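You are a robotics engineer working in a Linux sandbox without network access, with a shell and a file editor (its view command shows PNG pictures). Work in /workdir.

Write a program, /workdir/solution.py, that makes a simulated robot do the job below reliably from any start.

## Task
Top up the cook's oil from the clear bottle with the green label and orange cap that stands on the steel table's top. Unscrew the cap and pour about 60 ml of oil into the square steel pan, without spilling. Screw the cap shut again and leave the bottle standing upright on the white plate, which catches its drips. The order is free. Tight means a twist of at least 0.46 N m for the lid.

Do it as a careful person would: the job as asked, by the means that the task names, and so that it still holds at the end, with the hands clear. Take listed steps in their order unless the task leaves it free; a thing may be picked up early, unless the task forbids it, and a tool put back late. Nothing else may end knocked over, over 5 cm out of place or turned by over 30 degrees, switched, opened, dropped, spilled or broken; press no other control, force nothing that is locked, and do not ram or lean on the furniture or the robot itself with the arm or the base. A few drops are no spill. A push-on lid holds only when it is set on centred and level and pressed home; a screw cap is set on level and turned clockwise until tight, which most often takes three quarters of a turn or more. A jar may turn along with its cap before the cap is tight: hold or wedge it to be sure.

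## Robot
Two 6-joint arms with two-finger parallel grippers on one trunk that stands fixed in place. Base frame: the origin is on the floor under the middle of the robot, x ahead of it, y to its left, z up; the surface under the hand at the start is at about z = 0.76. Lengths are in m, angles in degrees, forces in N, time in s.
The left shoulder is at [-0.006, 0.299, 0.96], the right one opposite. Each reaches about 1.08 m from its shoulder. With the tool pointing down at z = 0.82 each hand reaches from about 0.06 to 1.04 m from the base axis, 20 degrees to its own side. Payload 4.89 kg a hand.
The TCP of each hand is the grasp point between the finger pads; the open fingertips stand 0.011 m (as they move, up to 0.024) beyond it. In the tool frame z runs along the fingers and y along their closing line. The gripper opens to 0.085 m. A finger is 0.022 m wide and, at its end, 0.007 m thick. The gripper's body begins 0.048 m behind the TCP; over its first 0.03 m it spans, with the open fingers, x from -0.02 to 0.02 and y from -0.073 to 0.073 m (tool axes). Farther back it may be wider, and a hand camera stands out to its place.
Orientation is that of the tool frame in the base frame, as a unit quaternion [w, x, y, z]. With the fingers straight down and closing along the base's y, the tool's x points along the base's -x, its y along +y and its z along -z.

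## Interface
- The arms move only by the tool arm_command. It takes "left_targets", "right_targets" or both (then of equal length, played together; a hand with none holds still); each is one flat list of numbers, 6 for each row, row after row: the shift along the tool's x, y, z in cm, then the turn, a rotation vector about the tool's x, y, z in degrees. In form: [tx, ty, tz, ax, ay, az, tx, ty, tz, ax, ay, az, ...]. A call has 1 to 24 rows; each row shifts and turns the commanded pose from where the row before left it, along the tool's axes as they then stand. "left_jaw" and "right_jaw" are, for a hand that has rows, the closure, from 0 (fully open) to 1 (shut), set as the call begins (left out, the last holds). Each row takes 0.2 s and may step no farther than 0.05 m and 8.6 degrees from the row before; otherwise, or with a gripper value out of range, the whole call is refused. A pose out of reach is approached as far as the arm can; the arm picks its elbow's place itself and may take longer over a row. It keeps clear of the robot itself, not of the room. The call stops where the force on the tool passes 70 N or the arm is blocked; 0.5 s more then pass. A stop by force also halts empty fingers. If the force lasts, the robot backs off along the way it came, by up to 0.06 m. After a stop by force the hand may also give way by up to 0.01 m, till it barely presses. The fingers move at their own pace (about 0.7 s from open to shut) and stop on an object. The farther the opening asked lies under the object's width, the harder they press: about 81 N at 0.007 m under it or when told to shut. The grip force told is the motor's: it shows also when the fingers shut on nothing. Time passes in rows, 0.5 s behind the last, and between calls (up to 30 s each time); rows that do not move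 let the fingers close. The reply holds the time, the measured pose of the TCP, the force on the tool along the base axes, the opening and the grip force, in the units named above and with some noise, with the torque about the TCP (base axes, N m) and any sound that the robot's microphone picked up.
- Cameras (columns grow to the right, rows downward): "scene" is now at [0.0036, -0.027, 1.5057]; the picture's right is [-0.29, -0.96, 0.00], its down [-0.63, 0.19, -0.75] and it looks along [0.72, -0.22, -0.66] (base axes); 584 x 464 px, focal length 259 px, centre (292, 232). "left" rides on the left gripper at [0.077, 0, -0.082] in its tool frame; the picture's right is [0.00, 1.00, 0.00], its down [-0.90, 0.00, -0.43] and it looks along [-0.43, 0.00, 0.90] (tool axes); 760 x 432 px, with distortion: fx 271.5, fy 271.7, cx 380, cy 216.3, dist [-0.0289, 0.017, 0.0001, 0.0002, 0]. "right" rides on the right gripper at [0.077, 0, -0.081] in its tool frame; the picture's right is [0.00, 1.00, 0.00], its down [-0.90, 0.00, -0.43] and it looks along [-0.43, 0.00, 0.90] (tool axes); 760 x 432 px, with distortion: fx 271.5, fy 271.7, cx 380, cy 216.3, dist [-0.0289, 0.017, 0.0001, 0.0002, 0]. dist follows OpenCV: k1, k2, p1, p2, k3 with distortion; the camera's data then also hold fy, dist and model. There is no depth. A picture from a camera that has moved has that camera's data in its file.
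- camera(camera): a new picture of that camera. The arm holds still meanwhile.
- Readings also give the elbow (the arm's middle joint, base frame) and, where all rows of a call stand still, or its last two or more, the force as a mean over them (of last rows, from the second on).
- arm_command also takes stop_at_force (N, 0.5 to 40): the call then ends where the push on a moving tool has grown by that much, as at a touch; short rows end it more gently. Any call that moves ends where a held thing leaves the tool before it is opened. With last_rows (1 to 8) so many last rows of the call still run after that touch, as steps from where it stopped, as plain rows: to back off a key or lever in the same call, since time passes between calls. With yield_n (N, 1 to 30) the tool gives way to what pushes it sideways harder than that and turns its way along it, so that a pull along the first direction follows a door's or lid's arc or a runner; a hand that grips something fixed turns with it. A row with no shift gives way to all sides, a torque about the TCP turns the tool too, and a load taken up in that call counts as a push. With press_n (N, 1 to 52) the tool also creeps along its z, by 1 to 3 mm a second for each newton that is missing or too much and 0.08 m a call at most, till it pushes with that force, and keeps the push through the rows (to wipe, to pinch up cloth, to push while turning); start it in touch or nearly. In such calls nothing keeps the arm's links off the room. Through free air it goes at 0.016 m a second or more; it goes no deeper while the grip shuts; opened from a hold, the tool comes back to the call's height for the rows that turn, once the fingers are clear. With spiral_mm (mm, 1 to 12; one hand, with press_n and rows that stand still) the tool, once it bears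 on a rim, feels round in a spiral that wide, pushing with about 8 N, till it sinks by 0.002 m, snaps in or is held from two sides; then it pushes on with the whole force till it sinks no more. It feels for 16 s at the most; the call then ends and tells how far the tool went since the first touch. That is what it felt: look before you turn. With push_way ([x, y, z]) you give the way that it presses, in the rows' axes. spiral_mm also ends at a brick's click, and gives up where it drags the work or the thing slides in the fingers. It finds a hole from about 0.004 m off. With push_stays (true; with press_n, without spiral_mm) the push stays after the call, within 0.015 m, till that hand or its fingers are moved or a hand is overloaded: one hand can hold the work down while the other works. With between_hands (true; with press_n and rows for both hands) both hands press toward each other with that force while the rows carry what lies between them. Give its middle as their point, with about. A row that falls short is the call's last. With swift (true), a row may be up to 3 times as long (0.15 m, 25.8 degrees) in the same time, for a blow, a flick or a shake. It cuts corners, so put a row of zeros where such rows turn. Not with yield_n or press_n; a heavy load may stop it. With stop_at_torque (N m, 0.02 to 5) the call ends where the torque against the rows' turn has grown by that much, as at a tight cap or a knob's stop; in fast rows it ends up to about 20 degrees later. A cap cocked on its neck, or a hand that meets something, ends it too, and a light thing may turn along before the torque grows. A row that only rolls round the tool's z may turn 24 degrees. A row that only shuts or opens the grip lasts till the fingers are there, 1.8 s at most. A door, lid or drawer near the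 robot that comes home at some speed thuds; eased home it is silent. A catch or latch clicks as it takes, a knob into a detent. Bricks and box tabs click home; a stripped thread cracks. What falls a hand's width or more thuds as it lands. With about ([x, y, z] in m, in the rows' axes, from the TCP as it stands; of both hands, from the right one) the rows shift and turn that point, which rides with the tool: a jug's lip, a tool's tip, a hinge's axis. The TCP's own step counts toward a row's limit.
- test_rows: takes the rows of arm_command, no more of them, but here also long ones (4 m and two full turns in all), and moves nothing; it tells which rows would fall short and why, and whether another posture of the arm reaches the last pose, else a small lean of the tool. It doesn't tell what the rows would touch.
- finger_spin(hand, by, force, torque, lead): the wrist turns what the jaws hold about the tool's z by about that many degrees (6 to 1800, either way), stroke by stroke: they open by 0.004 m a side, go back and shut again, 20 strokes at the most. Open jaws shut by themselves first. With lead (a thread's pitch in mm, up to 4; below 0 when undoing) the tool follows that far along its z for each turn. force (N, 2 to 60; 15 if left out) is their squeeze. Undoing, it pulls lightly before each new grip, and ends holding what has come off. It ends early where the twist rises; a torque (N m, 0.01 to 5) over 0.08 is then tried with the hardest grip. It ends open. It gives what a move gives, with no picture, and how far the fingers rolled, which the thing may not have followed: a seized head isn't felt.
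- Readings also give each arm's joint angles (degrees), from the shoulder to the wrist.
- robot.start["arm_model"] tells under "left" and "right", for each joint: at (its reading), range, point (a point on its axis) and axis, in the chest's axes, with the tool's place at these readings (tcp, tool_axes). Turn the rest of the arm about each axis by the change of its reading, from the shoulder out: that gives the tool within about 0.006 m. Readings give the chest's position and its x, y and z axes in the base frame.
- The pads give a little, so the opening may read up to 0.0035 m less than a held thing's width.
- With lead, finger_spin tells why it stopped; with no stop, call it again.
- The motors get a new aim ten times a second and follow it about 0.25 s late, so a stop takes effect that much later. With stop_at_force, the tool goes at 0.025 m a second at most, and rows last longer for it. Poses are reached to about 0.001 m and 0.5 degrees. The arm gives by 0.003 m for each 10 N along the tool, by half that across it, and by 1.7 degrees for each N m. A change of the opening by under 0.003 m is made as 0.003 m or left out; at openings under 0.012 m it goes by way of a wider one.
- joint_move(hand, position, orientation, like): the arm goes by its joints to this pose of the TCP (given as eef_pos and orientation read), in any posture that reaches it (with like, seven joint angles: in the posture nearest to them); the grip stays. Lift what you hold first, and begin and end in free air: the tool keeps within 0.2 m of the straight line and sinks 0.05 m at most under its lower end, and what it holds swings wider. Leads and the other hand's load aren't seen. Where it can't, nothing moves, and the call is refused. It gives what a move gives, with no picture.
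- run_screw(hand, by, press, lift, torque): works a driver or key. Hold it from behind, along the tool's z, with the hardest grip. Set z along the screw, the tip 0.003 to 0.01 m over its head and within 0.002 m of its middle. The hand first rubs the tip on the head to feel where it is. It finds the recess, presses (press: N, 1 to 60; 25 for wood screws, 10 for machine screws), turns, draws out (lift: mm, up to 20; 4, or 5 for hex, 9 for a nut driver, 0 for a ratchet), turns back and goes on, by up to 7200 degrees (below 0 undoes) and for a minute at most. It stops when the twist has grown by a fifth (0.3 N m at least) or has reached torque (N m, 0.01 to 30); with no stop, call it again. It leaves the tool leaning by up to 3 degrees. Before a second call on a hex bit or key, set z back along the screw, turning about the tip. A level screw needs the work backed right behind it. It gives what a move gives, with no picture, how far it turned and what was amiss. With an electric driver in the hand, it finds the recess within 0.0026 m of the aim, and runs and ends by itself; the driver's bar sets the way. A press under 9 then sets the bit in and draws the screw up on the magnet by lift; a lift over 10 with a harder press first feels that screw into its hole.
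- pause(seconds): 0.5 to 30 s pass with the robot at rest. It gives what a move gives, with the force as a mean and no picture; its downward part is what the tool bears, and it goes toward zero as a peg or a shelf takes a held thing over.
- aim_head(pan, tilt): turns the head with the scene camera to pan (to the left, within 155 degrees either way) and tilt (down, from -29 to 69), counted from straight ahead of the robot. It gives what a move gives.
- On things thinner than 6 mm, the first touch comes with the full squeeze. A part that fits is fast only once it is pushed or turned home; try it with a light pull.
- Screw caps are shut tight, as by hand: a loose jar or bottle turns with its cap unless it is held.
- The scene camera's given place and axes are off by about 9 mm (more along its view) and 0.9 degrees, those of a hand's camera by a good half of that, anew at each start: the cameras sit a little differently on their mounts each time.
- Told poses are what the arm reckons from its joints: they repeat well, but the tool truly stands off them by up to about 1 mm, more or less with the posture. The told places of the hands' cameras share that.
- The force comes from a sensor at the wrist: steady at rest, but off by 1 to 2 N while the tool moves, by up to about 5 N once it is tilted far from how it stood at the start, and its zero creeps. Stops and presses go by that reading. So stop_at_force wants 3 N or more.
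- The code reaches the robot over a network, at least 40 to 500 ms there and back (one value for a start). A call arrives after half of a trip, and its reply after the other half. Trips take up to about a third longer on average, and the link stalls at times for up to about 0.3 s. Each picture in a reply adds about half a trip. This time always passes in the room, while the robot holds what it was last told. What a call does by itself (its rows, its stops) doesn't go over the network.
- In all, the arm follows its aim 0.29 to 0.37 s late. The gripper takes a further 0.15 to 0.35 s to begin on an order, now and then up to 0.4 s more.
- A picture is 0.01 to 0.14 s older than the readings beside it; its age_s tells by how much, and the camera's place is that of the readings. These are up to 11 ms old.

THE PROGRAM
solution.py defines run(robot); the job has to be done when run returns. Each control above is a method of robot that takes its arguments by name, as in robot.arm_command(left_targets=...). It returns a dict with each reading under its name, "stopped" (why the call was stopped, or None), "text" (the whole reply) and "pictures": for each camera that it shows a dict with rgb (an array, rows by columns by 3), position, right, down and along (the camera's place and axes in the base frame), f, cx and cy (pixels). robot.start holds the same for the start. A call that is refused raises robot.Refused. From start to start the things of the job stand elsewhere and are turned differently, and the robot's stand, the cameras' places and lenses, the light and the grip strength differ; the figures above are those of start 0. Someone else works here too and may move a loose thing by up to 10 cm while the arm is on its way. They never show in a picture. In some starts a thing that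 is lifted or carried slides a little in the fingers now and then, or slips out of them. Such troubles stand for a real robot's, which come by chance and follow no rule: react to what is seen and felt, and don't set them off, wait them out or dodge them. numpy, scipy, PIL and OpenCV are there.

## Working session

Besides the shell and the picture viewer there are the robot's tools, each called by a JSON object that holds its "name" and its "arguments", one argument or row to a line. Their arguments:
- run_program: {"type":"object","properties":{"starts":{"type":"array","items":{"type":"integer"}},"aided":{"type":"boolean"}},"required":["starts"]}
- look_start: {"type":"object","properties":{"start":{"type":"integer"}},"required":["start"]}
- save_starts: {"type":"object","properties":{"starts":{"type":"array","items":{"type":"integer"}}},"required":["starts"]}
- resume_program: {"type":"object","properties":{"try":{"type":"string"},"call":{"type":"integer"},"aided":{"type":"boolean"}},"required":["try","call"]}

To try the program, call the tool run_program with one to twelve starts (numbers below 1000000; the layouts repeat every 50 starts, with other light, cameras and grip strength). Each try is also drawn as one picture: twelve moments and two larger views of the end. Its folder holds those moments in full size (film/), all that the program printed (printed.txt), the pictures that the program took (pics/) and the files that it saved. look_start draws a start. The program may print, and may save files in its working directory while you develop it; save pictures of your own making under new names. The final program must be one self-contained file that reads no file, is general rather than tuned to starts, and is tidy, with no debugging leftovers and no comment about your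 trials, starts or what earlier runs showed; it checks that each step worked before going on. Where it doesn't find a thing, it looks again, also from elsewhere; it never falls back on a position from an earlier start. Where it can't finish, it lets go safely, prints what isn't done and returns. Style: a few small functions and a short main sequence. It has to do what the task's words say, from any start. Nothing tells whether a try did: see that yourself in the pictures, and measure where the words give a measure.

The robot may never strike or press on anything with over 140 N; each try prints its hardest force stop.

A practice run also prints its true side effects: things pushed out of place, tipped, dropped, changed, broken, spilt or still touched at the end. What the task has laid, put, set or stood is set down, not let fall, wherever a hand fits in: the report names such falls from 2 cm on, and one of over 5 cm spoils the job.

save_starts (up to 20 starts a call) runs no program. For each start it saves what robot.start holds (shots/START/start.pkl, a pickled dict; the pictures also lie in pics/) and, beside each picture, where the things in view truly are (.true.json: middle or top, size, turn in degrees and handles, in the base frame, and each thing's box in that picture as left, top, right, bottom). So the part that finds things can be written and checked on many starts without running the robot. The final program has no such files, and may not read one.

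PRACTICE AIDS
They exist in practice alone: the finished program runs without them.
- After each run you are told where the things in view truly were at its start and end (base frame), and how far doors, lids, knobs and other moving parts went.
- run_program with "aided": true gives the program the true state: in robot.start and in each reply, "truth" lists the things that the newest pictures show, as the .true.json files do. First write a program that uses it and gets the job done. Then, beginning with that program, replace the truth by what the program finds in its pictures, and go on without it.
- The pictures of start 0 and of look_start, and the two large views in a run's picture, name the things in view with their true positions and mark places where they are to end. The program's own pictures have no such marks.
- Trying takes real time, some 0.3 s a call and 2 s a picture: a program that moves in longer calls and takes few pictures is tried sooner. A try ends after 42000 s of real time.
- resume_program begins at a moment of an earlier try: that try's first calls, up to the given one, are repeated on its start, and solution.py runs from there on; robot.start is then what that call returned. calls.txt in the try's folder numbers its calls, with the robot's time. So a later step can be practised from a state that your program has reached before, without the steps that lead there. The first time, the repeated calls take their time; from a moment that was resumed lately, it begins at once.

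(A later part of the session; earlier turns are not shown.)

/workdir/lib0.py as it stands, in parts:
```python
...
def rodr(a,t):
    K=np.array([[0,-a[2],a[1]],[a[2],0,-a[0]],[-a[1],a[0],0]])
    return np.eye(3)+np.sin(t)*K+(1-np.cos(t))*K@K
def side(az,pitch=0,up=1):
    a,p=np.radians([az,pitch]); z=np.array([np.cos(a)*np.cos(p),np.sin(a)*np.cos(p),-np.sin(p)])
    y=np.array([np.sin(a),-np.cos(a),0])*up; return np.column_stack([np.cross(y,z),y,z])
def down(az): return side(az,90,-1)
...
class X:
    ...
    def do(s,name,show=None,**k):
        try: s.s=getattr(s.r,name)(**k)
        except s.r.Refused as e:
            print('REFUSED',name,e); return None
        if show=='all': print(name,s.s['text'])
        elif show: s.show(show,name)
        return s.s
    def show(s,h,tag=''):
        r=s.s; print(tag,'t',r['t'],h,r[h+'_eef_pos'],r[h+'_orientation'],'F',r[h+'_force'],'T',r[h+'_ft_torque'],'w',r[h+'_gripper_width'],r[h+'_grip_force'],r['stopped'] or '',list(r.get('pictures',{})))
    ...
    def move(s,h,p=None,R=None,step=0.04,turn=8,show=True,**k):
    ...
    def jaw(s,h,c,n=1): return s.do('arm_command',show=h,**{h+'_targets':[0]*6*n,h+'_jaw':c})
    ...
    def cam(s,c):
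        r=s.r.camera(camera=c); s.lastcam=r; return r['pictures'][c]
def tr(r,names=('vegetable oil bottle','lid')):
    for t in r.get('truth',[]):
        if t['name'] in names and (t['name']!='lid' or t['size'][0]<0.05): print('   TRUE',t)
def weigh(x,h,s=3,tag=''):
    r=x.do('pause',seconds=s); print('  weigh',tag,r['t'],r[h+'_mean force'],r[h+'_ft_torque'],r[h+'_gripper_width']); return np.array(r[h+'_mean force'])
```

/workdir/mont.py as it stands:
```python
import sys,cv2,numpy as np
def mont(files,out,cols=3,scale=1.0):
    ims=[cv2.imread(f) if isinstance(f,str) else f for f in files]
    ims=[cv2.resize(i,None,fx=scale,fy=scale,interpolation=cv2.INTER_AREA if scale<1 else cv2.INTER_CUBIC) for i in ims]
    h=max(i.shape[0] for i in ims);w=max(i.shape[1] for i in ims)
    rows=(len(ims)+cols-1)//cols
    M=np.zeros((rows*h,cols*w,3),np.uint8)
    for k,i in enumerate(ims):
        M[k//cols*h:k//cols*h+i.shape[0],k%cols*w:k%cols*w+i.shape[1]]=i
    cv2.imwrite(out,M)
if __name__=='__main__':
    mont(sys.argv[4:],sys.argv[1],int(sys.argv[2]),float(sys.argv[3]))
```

View /workdir/v/a.png

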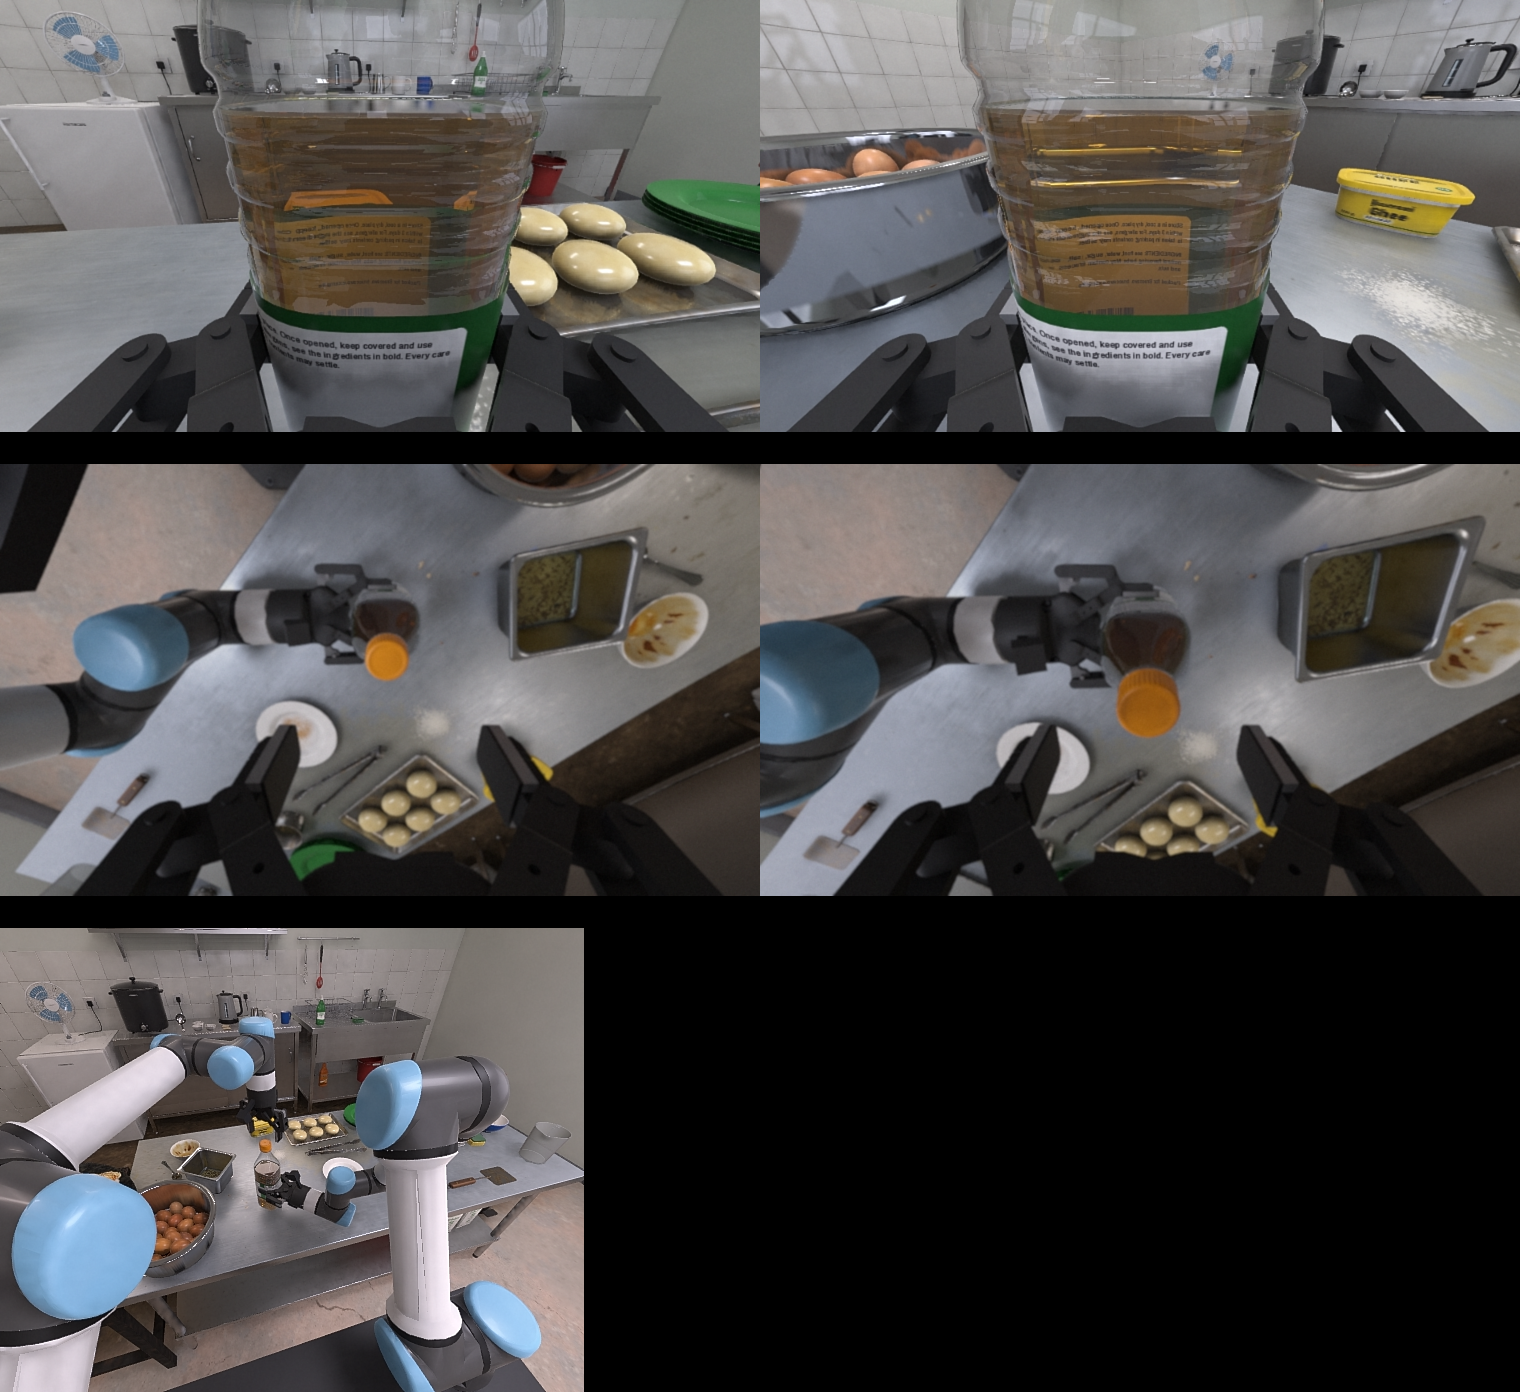

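```bash
cd /workdir; cat >> lib0.py <<'E'
def extra(r):
    keys=('t:','left_','right_','chest','head pan')
    print('   >>',[l for l in r['text'].split('\n') if not l.startswith(keys)], r['stopped'], {k:v for k,v in r.items() if k not in('text','truth','pictures','stopped','t') and not k.startswith(keys)})
E
cat > e3.py <<'E'
def run(robot):
    x=X(robot)
    x.move('left',[0.621,-0.12,1.042],down(-45),step=0.01); x.cam('left')
    r=x.do('finger_spin',show='left',hand='left',by=-360,force=40,torque=1.5,lead=-3); extra(r); x.show('right')
    x.cam('left'); tr(x.lastcam)
    r=x.do('finger_spin',show='left',hand='left',by=-720,force=40,torque=1.5,lead=-3); extra(r); x.show('right')
    x.cam('left'); tr(x.lastcam); x.cam('scene')
E
cat lib0.py e3.py > solution.py
```

```text
(no output)
```

{"name": "resume_program", "arguments": {
  "try": "004_start0",
  "call": 47,
  "aided": true
}}

```text
start 0: the program ran to its end; ended at 312 s after 7 calls; force stops 0; side effects: oil bottle is still touched; oil bottle/cap is still touched; picture: runs/005_start0/film.png
truly, at the start (base frame, m): vegetable oil bottle middle [0.864, -0.202, 0.896], turned -8.0 degrees; square steel pan middle [0.79, 0.076, 0.81], turned -124.0 degrees; used plate middle [0.681, -0.441, 0.77], turned -95.0 degrees; egg middle [0.454, 0.162, 0.856], turned 1.0 degrees; lid middle [0.864, -0.202, 1.027], turned -8.0 degrees; egg middle [0.483, 0.221, 0.84], turned -20.0 degrees; egg middle [0.474, 0.143, 0.82], turned -7.0 degrees
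truly, at the end (base frame, m): vegetable oil bottle middle [0.621, -0.12, 0.897], turned 46.0 degrees; square steel pan middle [0.79, 0.076, 0.81], turned -124.0 degrees; used plate middle [0.681, -0.441, 0.77], turned -95.0 degrees; lid middle [0.622, -0.12, 1.037], turned -157.0 degrees; egg middle [0.591, 0.119, 0.785], turned 87.0 degrees; egg middle [0.549, 0.131, 0.785], turned 173.0 degrees; egg middle [0.628, 0.16, 0.785], turned 119.0 degrees; egg middle [0.474, 0.143, 0.82], turned -7.0 degrees; egg middle [0.577, 0.169, 0.786], turned -135.0 degrees; egg middle [0.529, 0.173, 0.785], turned 149.0 degrees; egg middle [0.454, 0.162, 0.856], turned 1.0 degrees; egg middle [0.608, 0.201, 0.785], turned 64.0 degrees; egg middle [0.658, 0.201, 0.789], turned -160.0 degrees; egg middle [0.512, 0.194, 0.82], turned 135.0 degrees; egg middle [0.481, 0.178, 0.785], turned 104.0 degrees; steel basin middle [0.553, 0.211, 0.822], turned -90.0 degrees
arm_command t 266.4 left [0.6207, -0.1202, 1.0425] [-0.002, 0.383, 0.924, 0.0] F [-0.2, 0.0, 0.1] T [0.0, -0.05, -0.01] w 0.0853 0.0  []
finger_spin t 292.2 left [0.6218, -0.1193, 1.0501] [0.001, 0.844, -0.537, 0.0] F [-0.4, 0.1, -0.4] T [-0.04, -0.06, -0.02] w 0.0363 78.1 it has come off its thread and is still held []
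   >> ['fingers rolled: -340.0', 'strokes: 3', 'stopped: it has come off its thread and is still held'] it has come off its thread and is still held {'fingers rolled': -340.0, 'strokes': 3}
 t 292.2 right [0.6199, -0.1203, 0.8648] [-0.273, 0.652, 0.273, 0.652] F [-1.7, 0.6, -10.3] T [0.43, -0.46, -0.39] w 0.0707 27.6 it has come off its thread and is still held []
   TRUE {'name': 'vegetable oil bottle', 'centre': [0.621, -0.12, 0.897], 'size': [0.08, 0.08, 0.273], 'yaw': 46.0, 'tilt': 0, 'foot_top_z': [0.76, 1.033]}
   TRUE {'name': 'lid', 'centre': [0.622, -0.12, 1.035], 'size': [0.037, 0.037, 0.018], 'yaw': 26.0, 'tilt': 0, 'foot_top_z': [1.026, 1.044]}
finger_spin t 311.3 left [0.6217, -0.1197, 1.0563] [0.001, 0.844, -0.536, 0.0] F [-0.4, -0.2, -0.4] T [0.05, -0.07, -0.02] w 0.0363 80.4 it has come off its thread and is still held []
   >> ['fingers rolled: -180.0', 'strokes: 2', 'stopped: it has come off its thread and is still held'] it has come off its thread and is still held {'fingers rolled': -180.0, 'strokes': 2}
 t 311.3 right [0.62, -0.1203, 0.8649] [-0.273, 0.652, 0.273, 0.653] F [-1.4, 0.0, -10.1] T [0.46, -0.51, -0.34] w 0.0707 28.0 it has come off its thread and is still held []
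   TRUE {'name': 'vegetable oil bottle', 'centre': [0.621, -0.12, 0.897], 'size': [0.08, 0.08, 0.273], 'yaw': 46.0, 'tilt': 0, 'foot_top_z': [0.76, 1.033]}
   TRUE {'name': 'lid', 'centre': [0.622, -0.12, 1.037], 'size': [0.037, 0.037, 0.018], 'yaw': -157.0, 'tilt': 0, 'foot_top_z': [1.028, 1.046]}
```

```bash
cd /workdir; tail -9 runs/005_start0/calls.txt; cat > e4.py <<'E'
def run(robot):
    x=X(robot)
    p,R=x.pose('left')
    x.move('left',p+[0,0,0.03],step=0.005); x.cam('left'); tr(x.lastcam)
    x.move('left',p+[0,0,0.10],down(-45)); x.cam('left'); tr(x.lastcam)
    x.move('left',[0.70,0.18,1.15],down(-20)); x.cam('left')
    P=np.array([0.79,0.076]); az=45; R0=side(az); d=R0[:,2]; left=-R0[:,1]
    H=1.034-0.865
    p,_=x.pose('right'); x.move('right',p+[0,0,0.06],R0,step=0.02)
    def pose(t,zm,back=0.0):
        R=R0@rodr([0,0,1],-np.radians(t)); m=np.r_[P,zm]-left*back
        return m-H*R[:,0],R
    U=np.r_[P,0]-left*0.17+[0,0,0.925]
    x.move('right',U,R0,step=0.02); w0=weigh(x,'right',2); w0=weigh(x,'right',2); x.cam('right'); x.cam('left'); x.cam('scene')
    x.move('right',*pose(45,1.0,0.03),turn=4); x.cam('left')
    for t in range(50,95,2):
        x.move('right',*pose(t,max(0.93,1.0-(t-45)*0.003),0.02),show=False)
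        a=weigh(x,'right',1,t); b=weigh(x,'right',1,t)
        if t%6==0: x.cam('right'); x.cam('left'); tr(x.lastcam)
        if b[2]-a[2]>0.08: break
    x.cam('right'); x.cam('left'); x.cam('scene')
    for i in range(5): weigh(x,'right',1,t)
    x.move('right',*pose(t-15,0.95,0.02),turn=5)
    x.move('right',*pose(45,1.0,0.03),turn=4)
    x.move('right',U,R0,turn=4); weigh(x,'right',2); w1=weigh(x,'right',2); x.cam('right'); x.cam('left'); print(w1-w0); print(x.lastcam['truth'][:3]); extra(x.s)
E
cat lib0.py e4.py > solution.py
```

```text
46 264.9 s camera
47 265.1 s camera
48 266.4 s arm_command
49 266.5 s camera
50 292.2 s finger_spin
51 292.3 s camera
52 311.3 s finger_spin
53 311.4 s camera
54 311.5 s camera
```

{"name": "resume_program", "arguments": {
  "try": "005_start0",
  "call": 51,
  "aided": true
}}

```text
start 0: the program ran to its end; ended at 408 s after 91 calls; force stops 0; side effects: spilled 28 ml or g; oil pan was pushed out of place; oil bottle is still touched; oil bottle/cap is still touched; something was spilt; picture: runs/006_start0/film.png
truly, at the start (base frame, m): vegetable oil bottle middle [0.864, -0.202, 0.896], turned -8.0 degrees; square steel pan middle [0.79, 0.076, 0.81], turned -124.0 degrees; used plate middle [0.681, -0.441, 0.77], turned -95.0 degrees; egg middle [0.454, 0.162, 0.856], turned 1.0 degrees; lid middle [0.864, -0.202, 1.027], turned -8.0 degrees; egg middle [0.483, 0.221, 0.84], turned -20.0 degrees; egg middle [0.474, 0.143, 0.82], turned -7.0 degrees
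truly, at the end (base frame, m): vegetable oil bottle middle [0.91, -0.044, 0.952], turned 48.0 degrees; square steel pan middle [0.751, 0.132, 0.823], turned -122.0 degrees; used plate middle [0.681, -0.441, 0.77], turned -95.0 degrees; lid middle [0.7, 0.18, 1.141], turned -98.0 degrees; lid middle [1.075, -0.175, 0.818], turned -82.0 degrees; tub of ghee middle [1.075, -0.175, 0.79], turned -82.0 degrees; small white bowl middle [0.962, 0.172, 0.791], turned -92.0 degrees; steel spoon middle [0.896, 0.238, 0.767], turned -153.0 degrees; dough ball middle [0.971, -0.345, 0.781]; egg middle [0.606, 0.306, 0.823], turned 155.0 degrees; egg middle [0.658, 0.201, 0.789], turned -160.0 degrees; steel basin middle [0.553, 0.211, 0.822], turned -90.0 degrees; egg middle [0.561, 0.279, 0.822], turned 93.0 degrees; egg middle [0.56, 0.32, 0.837], turned -33.0 degrees; egg middle [0.628, 0.16, 0.785], turned 119.0 degrees; egg middle [0.638, 0.24, 0.785], turned 134.0 degrees
1, 'foot_top_z': [0.807, 0.97]}
   TRUE {'name': 'lid', 'centre': [0.7, 0.18, 1.141], 'size': [0.037, 0.037, 0.018], 'yaw': -98.0, 'tilt': 0, 'foot_top_z': [1.132, 1.15]}
  weigh 74 368.9 [-1.51, 0.34, -12.89] [0.49, -0.4, -0.43] 0.0704
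  weigh 74 370.5 [-1.53, 0.34, -12.88] [0.51, -0.42, -0.41] 0.0704
  weigh 76 373.0 [-1.28, 0.4, -13.06] [0.53, -0.45, -0.39] 0.0704
  weigh 76 374.5 [-1.3, 0.42, -13.05] [0.53, -0.44, -0.39] 0.0704
  weigh 78 377.0 [-1.59, 0.67, -12.9] [0.47, -0.41, -0.44] 0.0704
  weigh 78 378.6 [-1.57, 0.66, -12.89] [0.51, -0.44, -0.43] 0.0704
   TRUE {'name': 'vegetable oil bottle', 'centre': [0.901, -0.033, 0.902], 'size': [0.08, 0.08, 0.273], 'yaw': 45.0, 'tilt': 77, 'foot_top_z': [0.832, 0.971]}
   TRUE {'name': 'lid', 'centre': [0.7, 0.18, 1.141], 'size': [0.037, 0.037, 0.018], 'yaw': -98.0, 'tilt': 0, 'foot_top_z': [1.132, 1.15]}
  weigh 80 381.3 [-1.25, 0.55, -13.08] [0.54, -0.48, -0.4] 0.0704
  weigh 80 382.8 [-1.23, 0.59, -13.07] [0.5, -0.46, -0.41] 0.0704
  weigh 82 385.3 [-1.04, 0.9, -12.86] [0.49, -0.48, -0.44] 0.0704
  weigh 82 386.9 [-1.07, 0.93, -12.69] [0.48, -0.46, -0.44] 0.0704
  weigh 82 388.8 [-1.07, 0.89, -12.54] [0.51, -0.48, -0.44] 0.0704
  weigh 82 390.3 [-1.07, 0.9, -12.46] [0.51, -0.48, -0.46] 0.0704
  weigh 82 391.9 [-1.05, 0.92, -12.43] [0.52, -0.49, -0.43] 0.0704
  weigh 82 393.5 [-1.05, 0.91, -12.35] [0.51, -0.48, -0.41] 0.0704
  weigh 82 395.0 [-1.07, 0.91, -12.35] [0.52, -0.49, -0.44] 0.0704
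arm_command t 396.5 right [0.9138, -0.0484, 0.8845] [0.136, 0.394, 0.589, 0.693] F [-1.2, 0.7, -11.6] T [0.5, -0.34, -0.4] w 0.0704 26.7  []
arm_command t 399.1 right [0.8955, -0.0298, 0.8799] [0.001, 0.501, 0.497, 0.708] F [-1.0, 0.1, -11.7] T [0.52, -0.36, -0.33] w 0.0707 21.2  []
arm_command t 402.2 right [0.9099, -0.0444, 0.9256] [-0.268, 0.653, 0.272, 0.654] F [-1.0, 0.4, -11.8] T [0.43, -0.45, -0.38] w 0.0707 19.6  []
  weigh  404.8 [-1.08, 0.45, -12.07] [0.47, -0.48, -0.36] 0.0707
  weigh  407.3 [-1.09, 0.46, -12.06] [0.45, -0.46, -0.38] 0.0707
[ 0.37 -0.15  0.69]
[{'name': 'vegetable oil bottle', 'centre': [0.91, -0.044, 0.952], 'size': [0.08, 0.08, 0.273], 'yaw': 48.0, 'tilt': 0, 'foot_top_z': [0.816, 1.089]}, {'name': 'square steel pan', 'centre': [0.751, 0.132, 0.823], 'size': [0.169, 0.153, 0.1], 'yaw': -122.0, 'tilt': 14, 'foot_top_z': [0.756, 0.891]}, {'name': 'used plate', 'centre': [0.681, -0.441, 0.77], 'size': [0.17, 0.167, 0.02], 'yaw': -95.0, 'tilt': 0, 'foot_top_z': [0.76, 0.78]}]
   >> [] None {}
```

```bash
cd /workdir; cut -c1-190 runs/006_start0/printed.txt | head -62 | grep -v "'lid'.*0.7, 0.18"; ls runs/006_start0/pics/*.png | xargs -n1 basename | tr '\n' ' '
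```

```text
arm_command t 294.5 left [0.6214, -0.1189, 1.081] [0.002, 0.844, -0.537, 0.001] F [0.3, 0.0, -0.8] T [0.0, 0.03, -0.02] w 0.036 74.3  []
   TRUE {'name': 'vegetable oil bottle', 'centre': [0.621, -0.12, 0.897], 'size': [0.08, 0.08, 0.273], 'yaw': 46.0, 'tilt': 0, 'foot_top_z': [0.76, 1.033]}
   TRUE {'name': 'lid', 'centre': [0.622, -0.119, 1.066], 'size': [0.037, 0.037, 0.018], 'yaw': 38.0, 'tilt': 0, 'foot_top_z': [1.057, 1.076]}
arm_command t 299.5 left [0.6214, -0.1183, 1.1502] [-0.002, 0.381, 0.925, -0.001] F [-0.4, -0.1, -0.2] T [0.01, -0.07, -0.02] w 0.036 72.6  []
   TRUE {'name': 'vegetable oil bottle', 'centre': [0.621, -0.12, 0.897], 'size': [0.08, 0.08, 0.273], 'yaw': 46.0, 'tilt': 0, 'foot_top_z': [0.76, 1.033]}
   TRUE {'name': 'lid', 'centre': [0.621, -0.118, 1.14], 'size': [0.037, 0.037, 0.018], 'yaw': -123.0, 'tilt': 0, 'foot_top_z': [1.131, 1.149]}
arm_command t 301.9 left [0.6997, 0.1806, 1.1505] [0.001, 0.174, 0.985, -0.001] F [-0.1, 0.2, -0.2] T [-0.01, -0.05, -0.01] w 0.036 73.1  []
arm_command t 303.5 right [0.62, -0.1205, 0.9249] [-0.271, 0.653, 0.271, 0.653] F [-1.3, 0.7, -12.6] T [0.43, -0.45, -0.44] w 0.0707 28.2  []
arm_command t 307.4 right [0.9106, -0.0446, 0.9253] [-0.27, 0.653, 0.27, 0.654] F [-1.6, 0.5, -12.7] T [0.42, -0.47, -0.43] w 0.0707 28.6  []
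  weigh  310.0 [-1.48, 0.6, -12.76] [0.42, -0.46, -0.46] 0.0707
  weigh  312.6 [-1.46, 0.61, -12.75] [0.44, -0.47, -0.46] 0.0707
arm_command t 316.0 right [0.898, -0.0315, 0.8982] [-0.019, 0.516, 0.499, 0.696] F [2.2, -5.4, 26.9] T [0.63, 2.02, -0.04] w 0.0704 23.0  []
  weigh 50 319.6 [-1.1, 0.81, -13.04] [0.5, -0.41, -0.45] 0.0704
  weigh 50 321.1 [-1.11, 0.8, -13.03] [0.53, -0.45, -0.44] 0.0704
  weigh 52 323.6 [-1.38, 0.81, -13.0] [0.54, -0.46, -0.47] 0.0704
  weigh 52 325.2 [-1.42, 0.83, -13.01] [0.54, -0.45, -0.47] 0.0704
  weigh 54 327.6 [-1.32, 0.98, -12.79] [0.51, -0.42, -0.42] 0.0704
  weigh 54 329.2 [-1.35, 0.96, -12.77] [0.5, -0.41, -0.43] 0.0704
   TRUE {'name': 'vegetable oil bottle', 'centre': [0.884, -0.017, 0.892], 'size': [0.08, 0.08, 0.273], 'yaw': 45.0, 'tilt': 53, 'foot_top_z': [0.778, 1.006]}
  weigh 56 331.9 [-1.74, 0.91, -12.53] [0.48, -0.38, -0.46] 0.0704
  weigh 56 333.5 [-1.75, 0.95, -12.52] [0.46, -0.37, -0.5] 0.0704
  weigh 58 336.0 [-1.45, 0.8, -12.75] [0.5, -0.42, -0.43] 0.0704
  weigh 58 337.5 [-1.47, 0.74, -12.76] [0.51, -0.42, -0.43] 0.0704
  weigh 60 340.0 [-1.48, 0.62, -12.82] [0.5, -0.4, -0.43] 0.0704
  weigh 60 341.6 [-1.47, 0.59, -12.81] [0.51, -0.42, -0.43] 0.0704
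   TRUE {'name': 'vegetable oil bottle', 'centre': [0.889, -0.022, 0.887], 'size': [0.08, 0.08, 0.273], 'yaw': 45.0, 'tilt': 59, 'foot_top_z': [0.782, 0.991]}
  weigh 62 344.3 [-1.63, 0.63, -12.73] [0.48, -0.38, -0.42] 0.0704
  weigh 62 345.8 [-1.63, 0.64, -12.73] [0.5, -0.39, -0.43] 0.0704
  weigh 64 348.3 [-1.21, 0.75, -12.34] [0.43, -0.34, -0.42] 0.0704
  weigh 64 349.9 [-1.23, 0.72, -12.31] [0.45, -0.35, -0.39] 0.0704
  weigh 66 352.3 [-1.28, 0.72, -12.79] [0.52, -0.43, -0.41] 0.0704
  weigh 66 353.9 [-1.28, 0.73, -12.78] [0.49, -0.39, -0.45] 0.0704
   TRUE {'name': 'vegetable oil bottle', 'centre': [0.894, -0.027, 0.881], 'size': [0.08, 0.08, 0.273], 'yaw': 45.0, 'tilt': 65, 'foot_top_z': [0.788, 0.974]}
  weigh 68 356.6 [-1.49, 0.73, -12.81] [0.53, -0.43, -0.42] 0.0704
  weigh 68 358.2 [-1.48, 0.76, -12.76] [0.52, -0.43, -0.44] 0.0704
  weigh 70 360.6 [-1.2, 0.42, -13.06] [0.55, -0.47, -0.39] 0.0704
  weigh 70 362.2 [-1.2, 0.43, -13.06] [0.53, -0.45, -0.37] 0.0704
  weigh 72 364.7 [-1.3, 0.48, -12.87] [0.5, -0.42, -0.42] 0.0704
  weigh 72 366.2 [-1.29, 0.46, -12.88] [0.53, -0.42, -0.37] 0.0704
   TRUE {'name': 'vegetable oil bottle', 'centre': [0.897, -0.03, 0.888], 'size': [0.08, 0.08, 0.273], 'yaw': 45.0, 'tilt': 71, 'foot_top_z': [0.807, 0.97]}
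  weigh 74 368.9 [-1.51, 0.34, -12.89] [0.49, -0.4, -0.43] 0.0704
  weigh 74 370.5 [-1.53, 0.34, -12.88] [0.51, -0.42, -0.41] 0.0704
  weigh 76 373.0 [-1.28, 0.4, -13.06] [0.53, -0.45, -0.39] 0.0704
  weigh 76 374.5 [-1.3, 0.42, -13.05] [0.53, -0.44, -0.39] 0.0704
  weigh 78 377.0 [-1.59, 0.67, -12.9] [0.47, -0.41, -0.44] 0.0704
  weigh 78 378.6 [-1.57, 0.66, -12.89] [0.51, -0.44, -0.43] 0.0704
   TRUE {'name': 'vegetable oil bottle', 'centre': [0.901, -0.033, 0.902], 'size': [0.08, 0.08, 0.273], 'yaw': 45.0, 'tilt': 77, 'foot_top_z': [0.832, 0.971]}
  weigh 80 381.3 [-1.25, 0.55, -13.08] [0.54, -0.48, -0.4] 0.0704
  weigh 80 382.8 [-1.23, 0.59, -13.07] [0.5, -0.46, -0.41] 0.0704
  weigh 82 385.3 [-1.04, 0.9, -12.86] [0.49, -0.48, -0.44] 0.0704
  weigh 82 386.9 [-1.07, 0.93, -12.69] [0.48, -0.46, -0.44] 0.0704
  weigh 82 388.8 [-1.07, 0.89, -12.54] [0.51, -0.48, -0.44] 0.0704
  weigh 82 390.3 [-1.07, 0.9, -12.46] [0.51, -0.48, -0.46] 0.0704
  weigh 82 391.9 [-1.05, 0.92, -12.43] [0.52, -0.49, -0.43] 0.0704
  weigh 82 393.5 [-1.05, 0.91, -12.35] [0.51, -0.48, -0.41] 0.0704
  weigh 82 395.0 [-1.07, 0.91, -12.35] [0.52, -0.49, -0.44] 0.0704
arm_command t 396.5 right [0.9138, -0.0484, 0.8845] [0.136, 0.394, 0.589, 0.693] F [-1.2, 0.7, -11.6] T [0.5, -0.34, -0.4] w 0.0704 26.7  []
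075_left.png 077_left.png 079_left.png 081_left.png 087_right.png 088_left.png 089_scene.png 091_left.png 101_right.png 102_left.png 113_right.png 114_left.png 125_right.png 126_left.png 136_right.png 137_left.png 148_right.png 149_left.png 157_right.png 158_left.png 159_scene.png 170_right.png 171_left.png 
```

View /workdir/runs/006_start0/film.png

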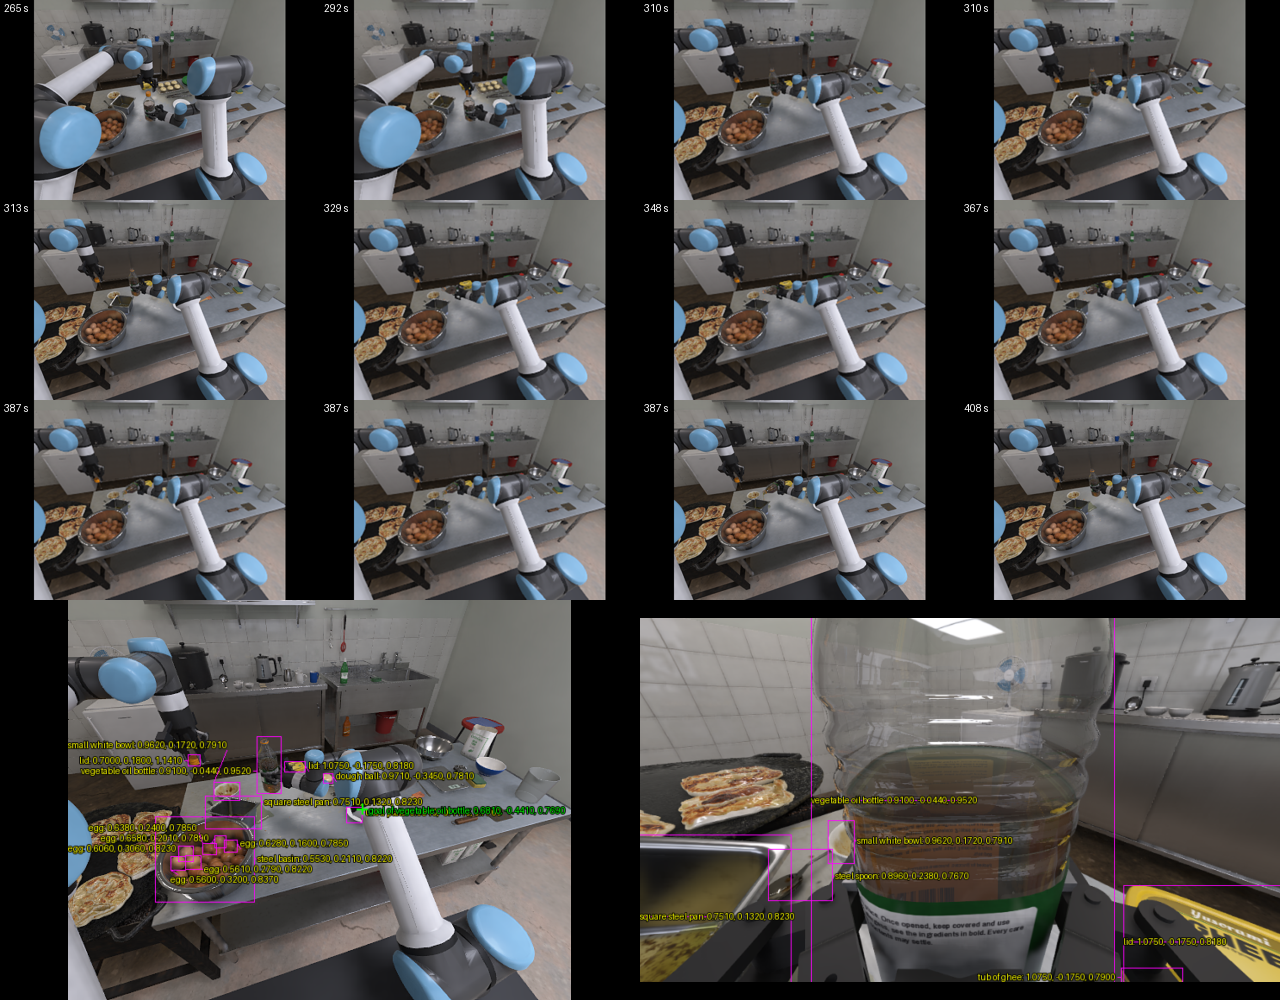

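```bash
cd /workdir; python3 mont.py v/a.png 2 1.0 runs/006_start0/pics/{077_left,079_left,087_right,170_right,148_right,157_right,088_left,158_left}.png
```

```text
(no output)
```

View /workdir/v/a.png

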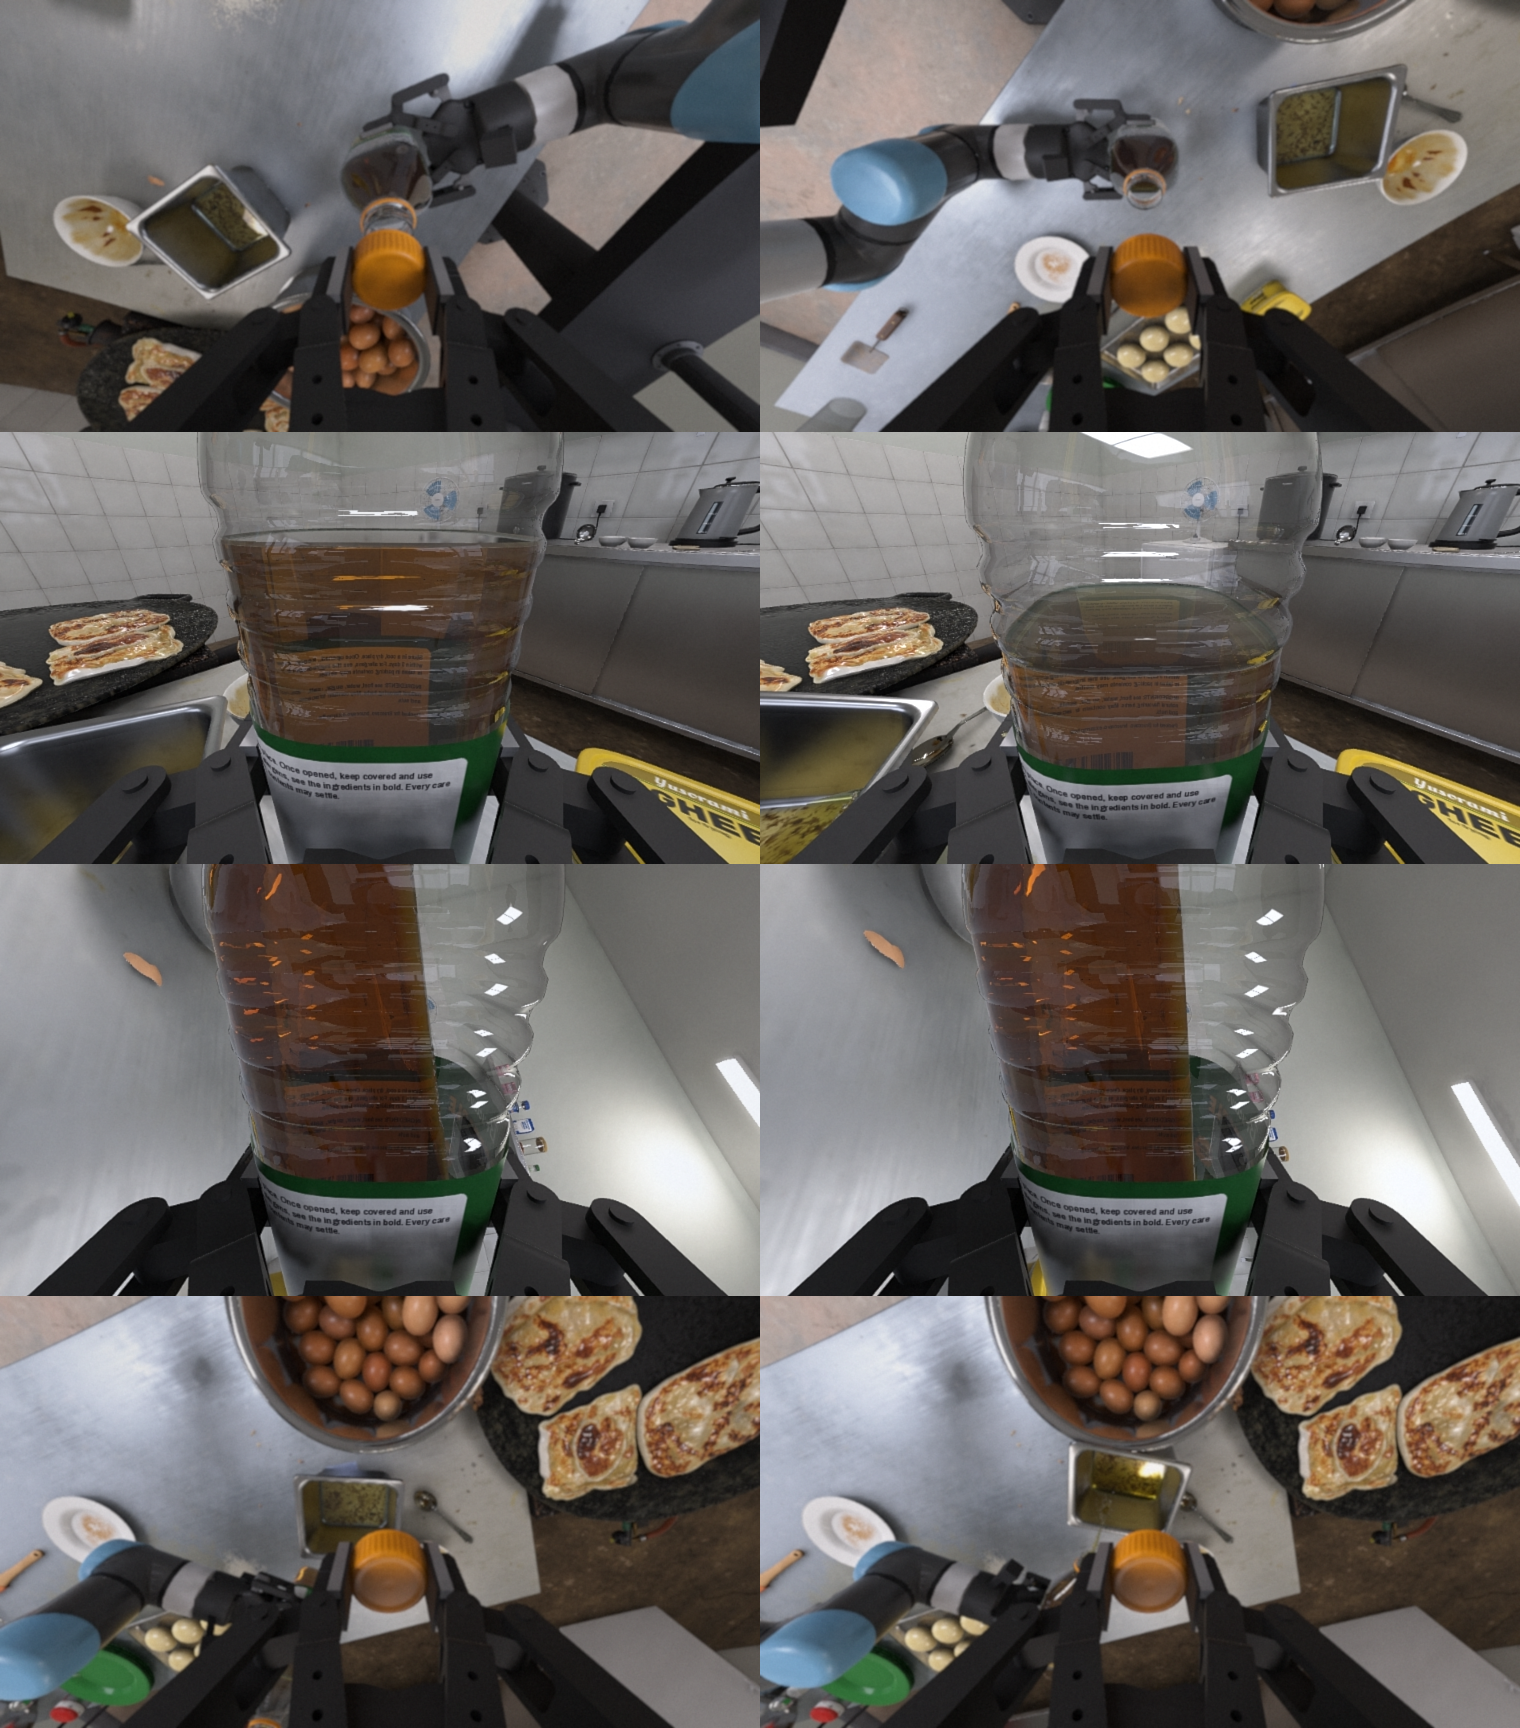

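```bash
cd /workdir; cat > e5.py <<'E'
def run(robot):
    x=X(robot)
    pc,Rc=x.pose('left'); pw,Rw=x.pose('right')
    x.jaw('right',0.26,3)
    x.move('left',pc+[0,0,0.03],step=0.005,show=False)
    x.move('left',pc+[0,0,0.10],down(-45),show=False)
    x.move('left',[0.5,0.1,1.2],down(-45),show=False)
    R0=side(20)
    U=np.array([0.70,-0.2,0.925])
    x.move('right',pw+[0,0,0.06],step=0.02); x.move('right',U,R0,step=0.02); weigh(x,'right',2); x.cam('right')
    x.move('right',U,R0@rodr([0,0,1],-np.radians(76)),turn=4); weigh(x,'right',2)
    t=76; tot=0
    while t<86:
        x.do('arm_command',right_targets=[0,0,0,0,0,-0.5]); t+=0.5
        L=[]
        for i in range(4):
            r=x.do('pause',seconds=0.5); L.append((r['t'],r['right_mean force'][2]))
        x.cam('right')
        print(t,round(np.degrees(np.arccos(x.pose('right')[1][2,0])),2),L)
        tot+=max(0,L[-1][1]-L[0][1]-0.02)
        if tot>0.25: break
    for i in range(12):
        r=x.do('pause',seconds=1); print((r['t'],r['right_mean force'][2]),end=' ')
    print(); x.cam('right')
    x.move('right',U,R0,turn=6); weigh(x,'right',2); x.cam('right')
    x.move('right',pw+[0,0,0.02],Rw,step=0.02);  x.move('right',pw-[0,0,0.01],step=0.005,stop_at_force=8); x.cam('right'); tr(x.lastcam)
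    x.move('left',pc+[0,0,0.10],down(-45),show=False); x.move('left',pc+[0,0,0.02],Rc); x.cam('left'); tr(x.lastcam)
    x.move('left',pc-[0,0,0.015],step=0.003,stop_at_force=4); x.cam('left'); tr(x.lastcam)
    r=x.do('finger_spin',show='left',hand='left',by=720,force=30,torque=0.7,lead=3); extra(r); x.show('right')
    x.cam('left'); tr(x.lastcam)
E
cat lib0.py e5.py > solution.py
```

```text
(no output)
```

{"name": "resume_program", "arguments": {
  "try": "005_start0",
  "call": 51,
  "aided": true
}}

```text
start 0: the program ran to its end; ended at 451 s after 96 calls; force stops 0; side effects: spilled 80 ml or g; oil bottle is still touched; something was spilt; picture: runs/007_start0/film.png
truly, at the start (base frame, m): vegetable oil bottle middle [0.864, -0.202, 0.896], turned -8.0 degrees; square steel pan middle [0.79, 0.076, 0.81], turned -124.0 degrees; used plate middle [0.681, -0.441, 0.77], turned -95.0 degrees; egg middle [0.454, 0.162, 0.856], turned 1.0 degrees; lid middle [0.864, -0.202, 1.027], turned -8.0 degrees; egg middle [0.483, 0.221, 0.84], turned -20.0 degrees; egg middle [0.474, 0.143, 0.82], turned -7.0 degrees
truly, at the end (base frame, m): vegetable oil bottle middle [0.621, -0.12, 0.897], turned 42.0 degrees; square steel pan middle [0.79, 0.076, 0.81], turned -124.0 degrees; used plate middle [0.681, -0.441, 0.77], turned -95.0 degrees; lid middle [0.621, -0.12, 1.028], turned 179.0 degrees; egg middle [0.591, 0.119, 0.785], turned 87.0 degrees; blue paper slip middle [0.736, 0.085, 0.76], its own corners [[0.729, 0.115, 0.76], [0.718, 0.059, 0.76], [0.743, 0.055, 0.76], [0.754, 0.111, 0.76]], 100% lying open; egg middle [0.549, 0.131, 0.785], turned 173.0 degrees; egg middle [0.628, 0.16, 0.785], turned 119.0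 degrees; egg middle [0.577, 0.169, 0.786], turned -135.0 degrees; egg middle [0.529, 0.173, 0.785], turned 149.0 degrees; egg middle [0.454, 0.162, 0.856], turned 1.0 degrees; egg middle [0.608, 0.201, 0.785], turned 64.0 degrees; egg middle [0.658, 0.201, 0.789], turned -160.0 degrees; egg middle [0.512, 0.194, 0.82], turned 135.0 degrees; steel basin middle [0.553, 0.211, 0.822], turned -90.0 degrees; egg middle [0.553, 0.214, 0.786], turned 80.0 degrees
mand t 399.1 right [0.6207, -0.1198, 0.8649] [-0.274, 0.651, 0.272, 0.653] F [-1.1, 0.1, -9.4] T [0.42, -0.51, -0.35] w 0.0667 35.6 stopped in row 7 (right hand): the force on the tool changed by as much as was asked; the commanded pose now lies on the row's line, as far along as the tool got []
   TRUE {'name': 'vegetable oil bottle', 'centre': [0.622, -0.119, 0.897], 'size': [0.08, 0.08, 0.273], 'yaw': 46.0, 'tilt': 0, 'foot_top_z': [0.76, 1.033]}
   TRUE {'name': 'lid', 'centre': [0.5, 0.101, 1.19], 'size': [0.037, 0.037, 0.018], 'yaw': -123.0, 'tilt': 0, 'foot_top_z': [1.181, 1.199]}
arm_command t 406.2 left [0.622, -0.1193, 1.0701] [0.001, 0.843, -0.538, 0.0] F [-0.6, -0.5, 0.0] T [0.07, -0.09, 0.0] w 0.0357 72.1  []
   TRUE {'name': 'vegetable oil bottle', 'centre': [0.622, -0.119, 0.897], 'size': [0.08, 0.08, 0.273], 'yaw': 46.0, 'tilt': 0, 'foot_top_z': [0.76, 1.033]}
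   TRUE {'name': 'lid', 'centre': [0.622, -0.119, 1.063], 'size': [0.037, 0.037, 0.018], 'yaw': 37.0, 'tilt': 0, 'foot_top_z': [1.054, 1.072]}
arm_command t 409.0 left [0.6217, -0.1199, 1.0485] [0.001, 0.843, -0.538, 0.0] F [-0.2, 0.2, 0.6] T [0.0, -0.04, 0.0] w 0.0357 72.3 stopped in row 10 (left hand): the force on the tool changed by as much as was asked; the commanded pose now lies on the row's line, as far along as the tool got []
   TRUE {'name': 'vegetable oil bottle', 'centre': [0.622, -0.119, 0.897], 'size': [0.08, 0.08, 0.273], 'yaw': 46.0, 'tilt': 0, 'foot_top_z': [0.76, 1.033]}
   TRUE {'name': 'lid', 'centre': [0.622, -0.12, 1.042], 'size': [0.037, 0.037, 0.018], 'yaw': 37.0, 'tilt': 0, 'foot_top_z': [1.033, 1.051]}
finger_spin t 451.4 left [0.622, -0.1196, 1.0435] [-0.001, 0.341, 0.94, -0.006] F [0.0, 0.6, 0.2] T [-0.07, -0.02, 0.0] w 0.0533 0.1 the twist at the wrist rose to the torque asked for []
   >> ['fingers rolled: 552.0', 'strokes: 5', 'stopped: the twist at the wrist rose to the torque asked for'] the twist at the wrist rose to the torque asked for {'fingers rolled': 552.0, 'strokes': 5}
 t 451.4 right [0.6206, -0.1199, 0.8651] [-0.274, 0.652, 0.273, 0.653] F [-0.9, 0.3, -9.1] T [0.43, -0.56, -0.38] w 0.0663 34.0 the twist at the wrist rose to the torque asked for []
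   TRUE {'name': 'vegetable oil bottle', 'centre': [0.621, -0.12, 0.897], 'size': [0.08, 0.08, 0.273], 'yaw': 42.0, 'tilt': 0, 'foot_top_z': [0.76, 1.033]}
   TRUE {'name': 'lid', 'centre': [0.621, -0.12, 1.028], 'size': [0.037, 0.037, 0.018], 'yaw': 179.0, 'tilt': 0, 'foot_top_z': [1.019, 1.037]}
```

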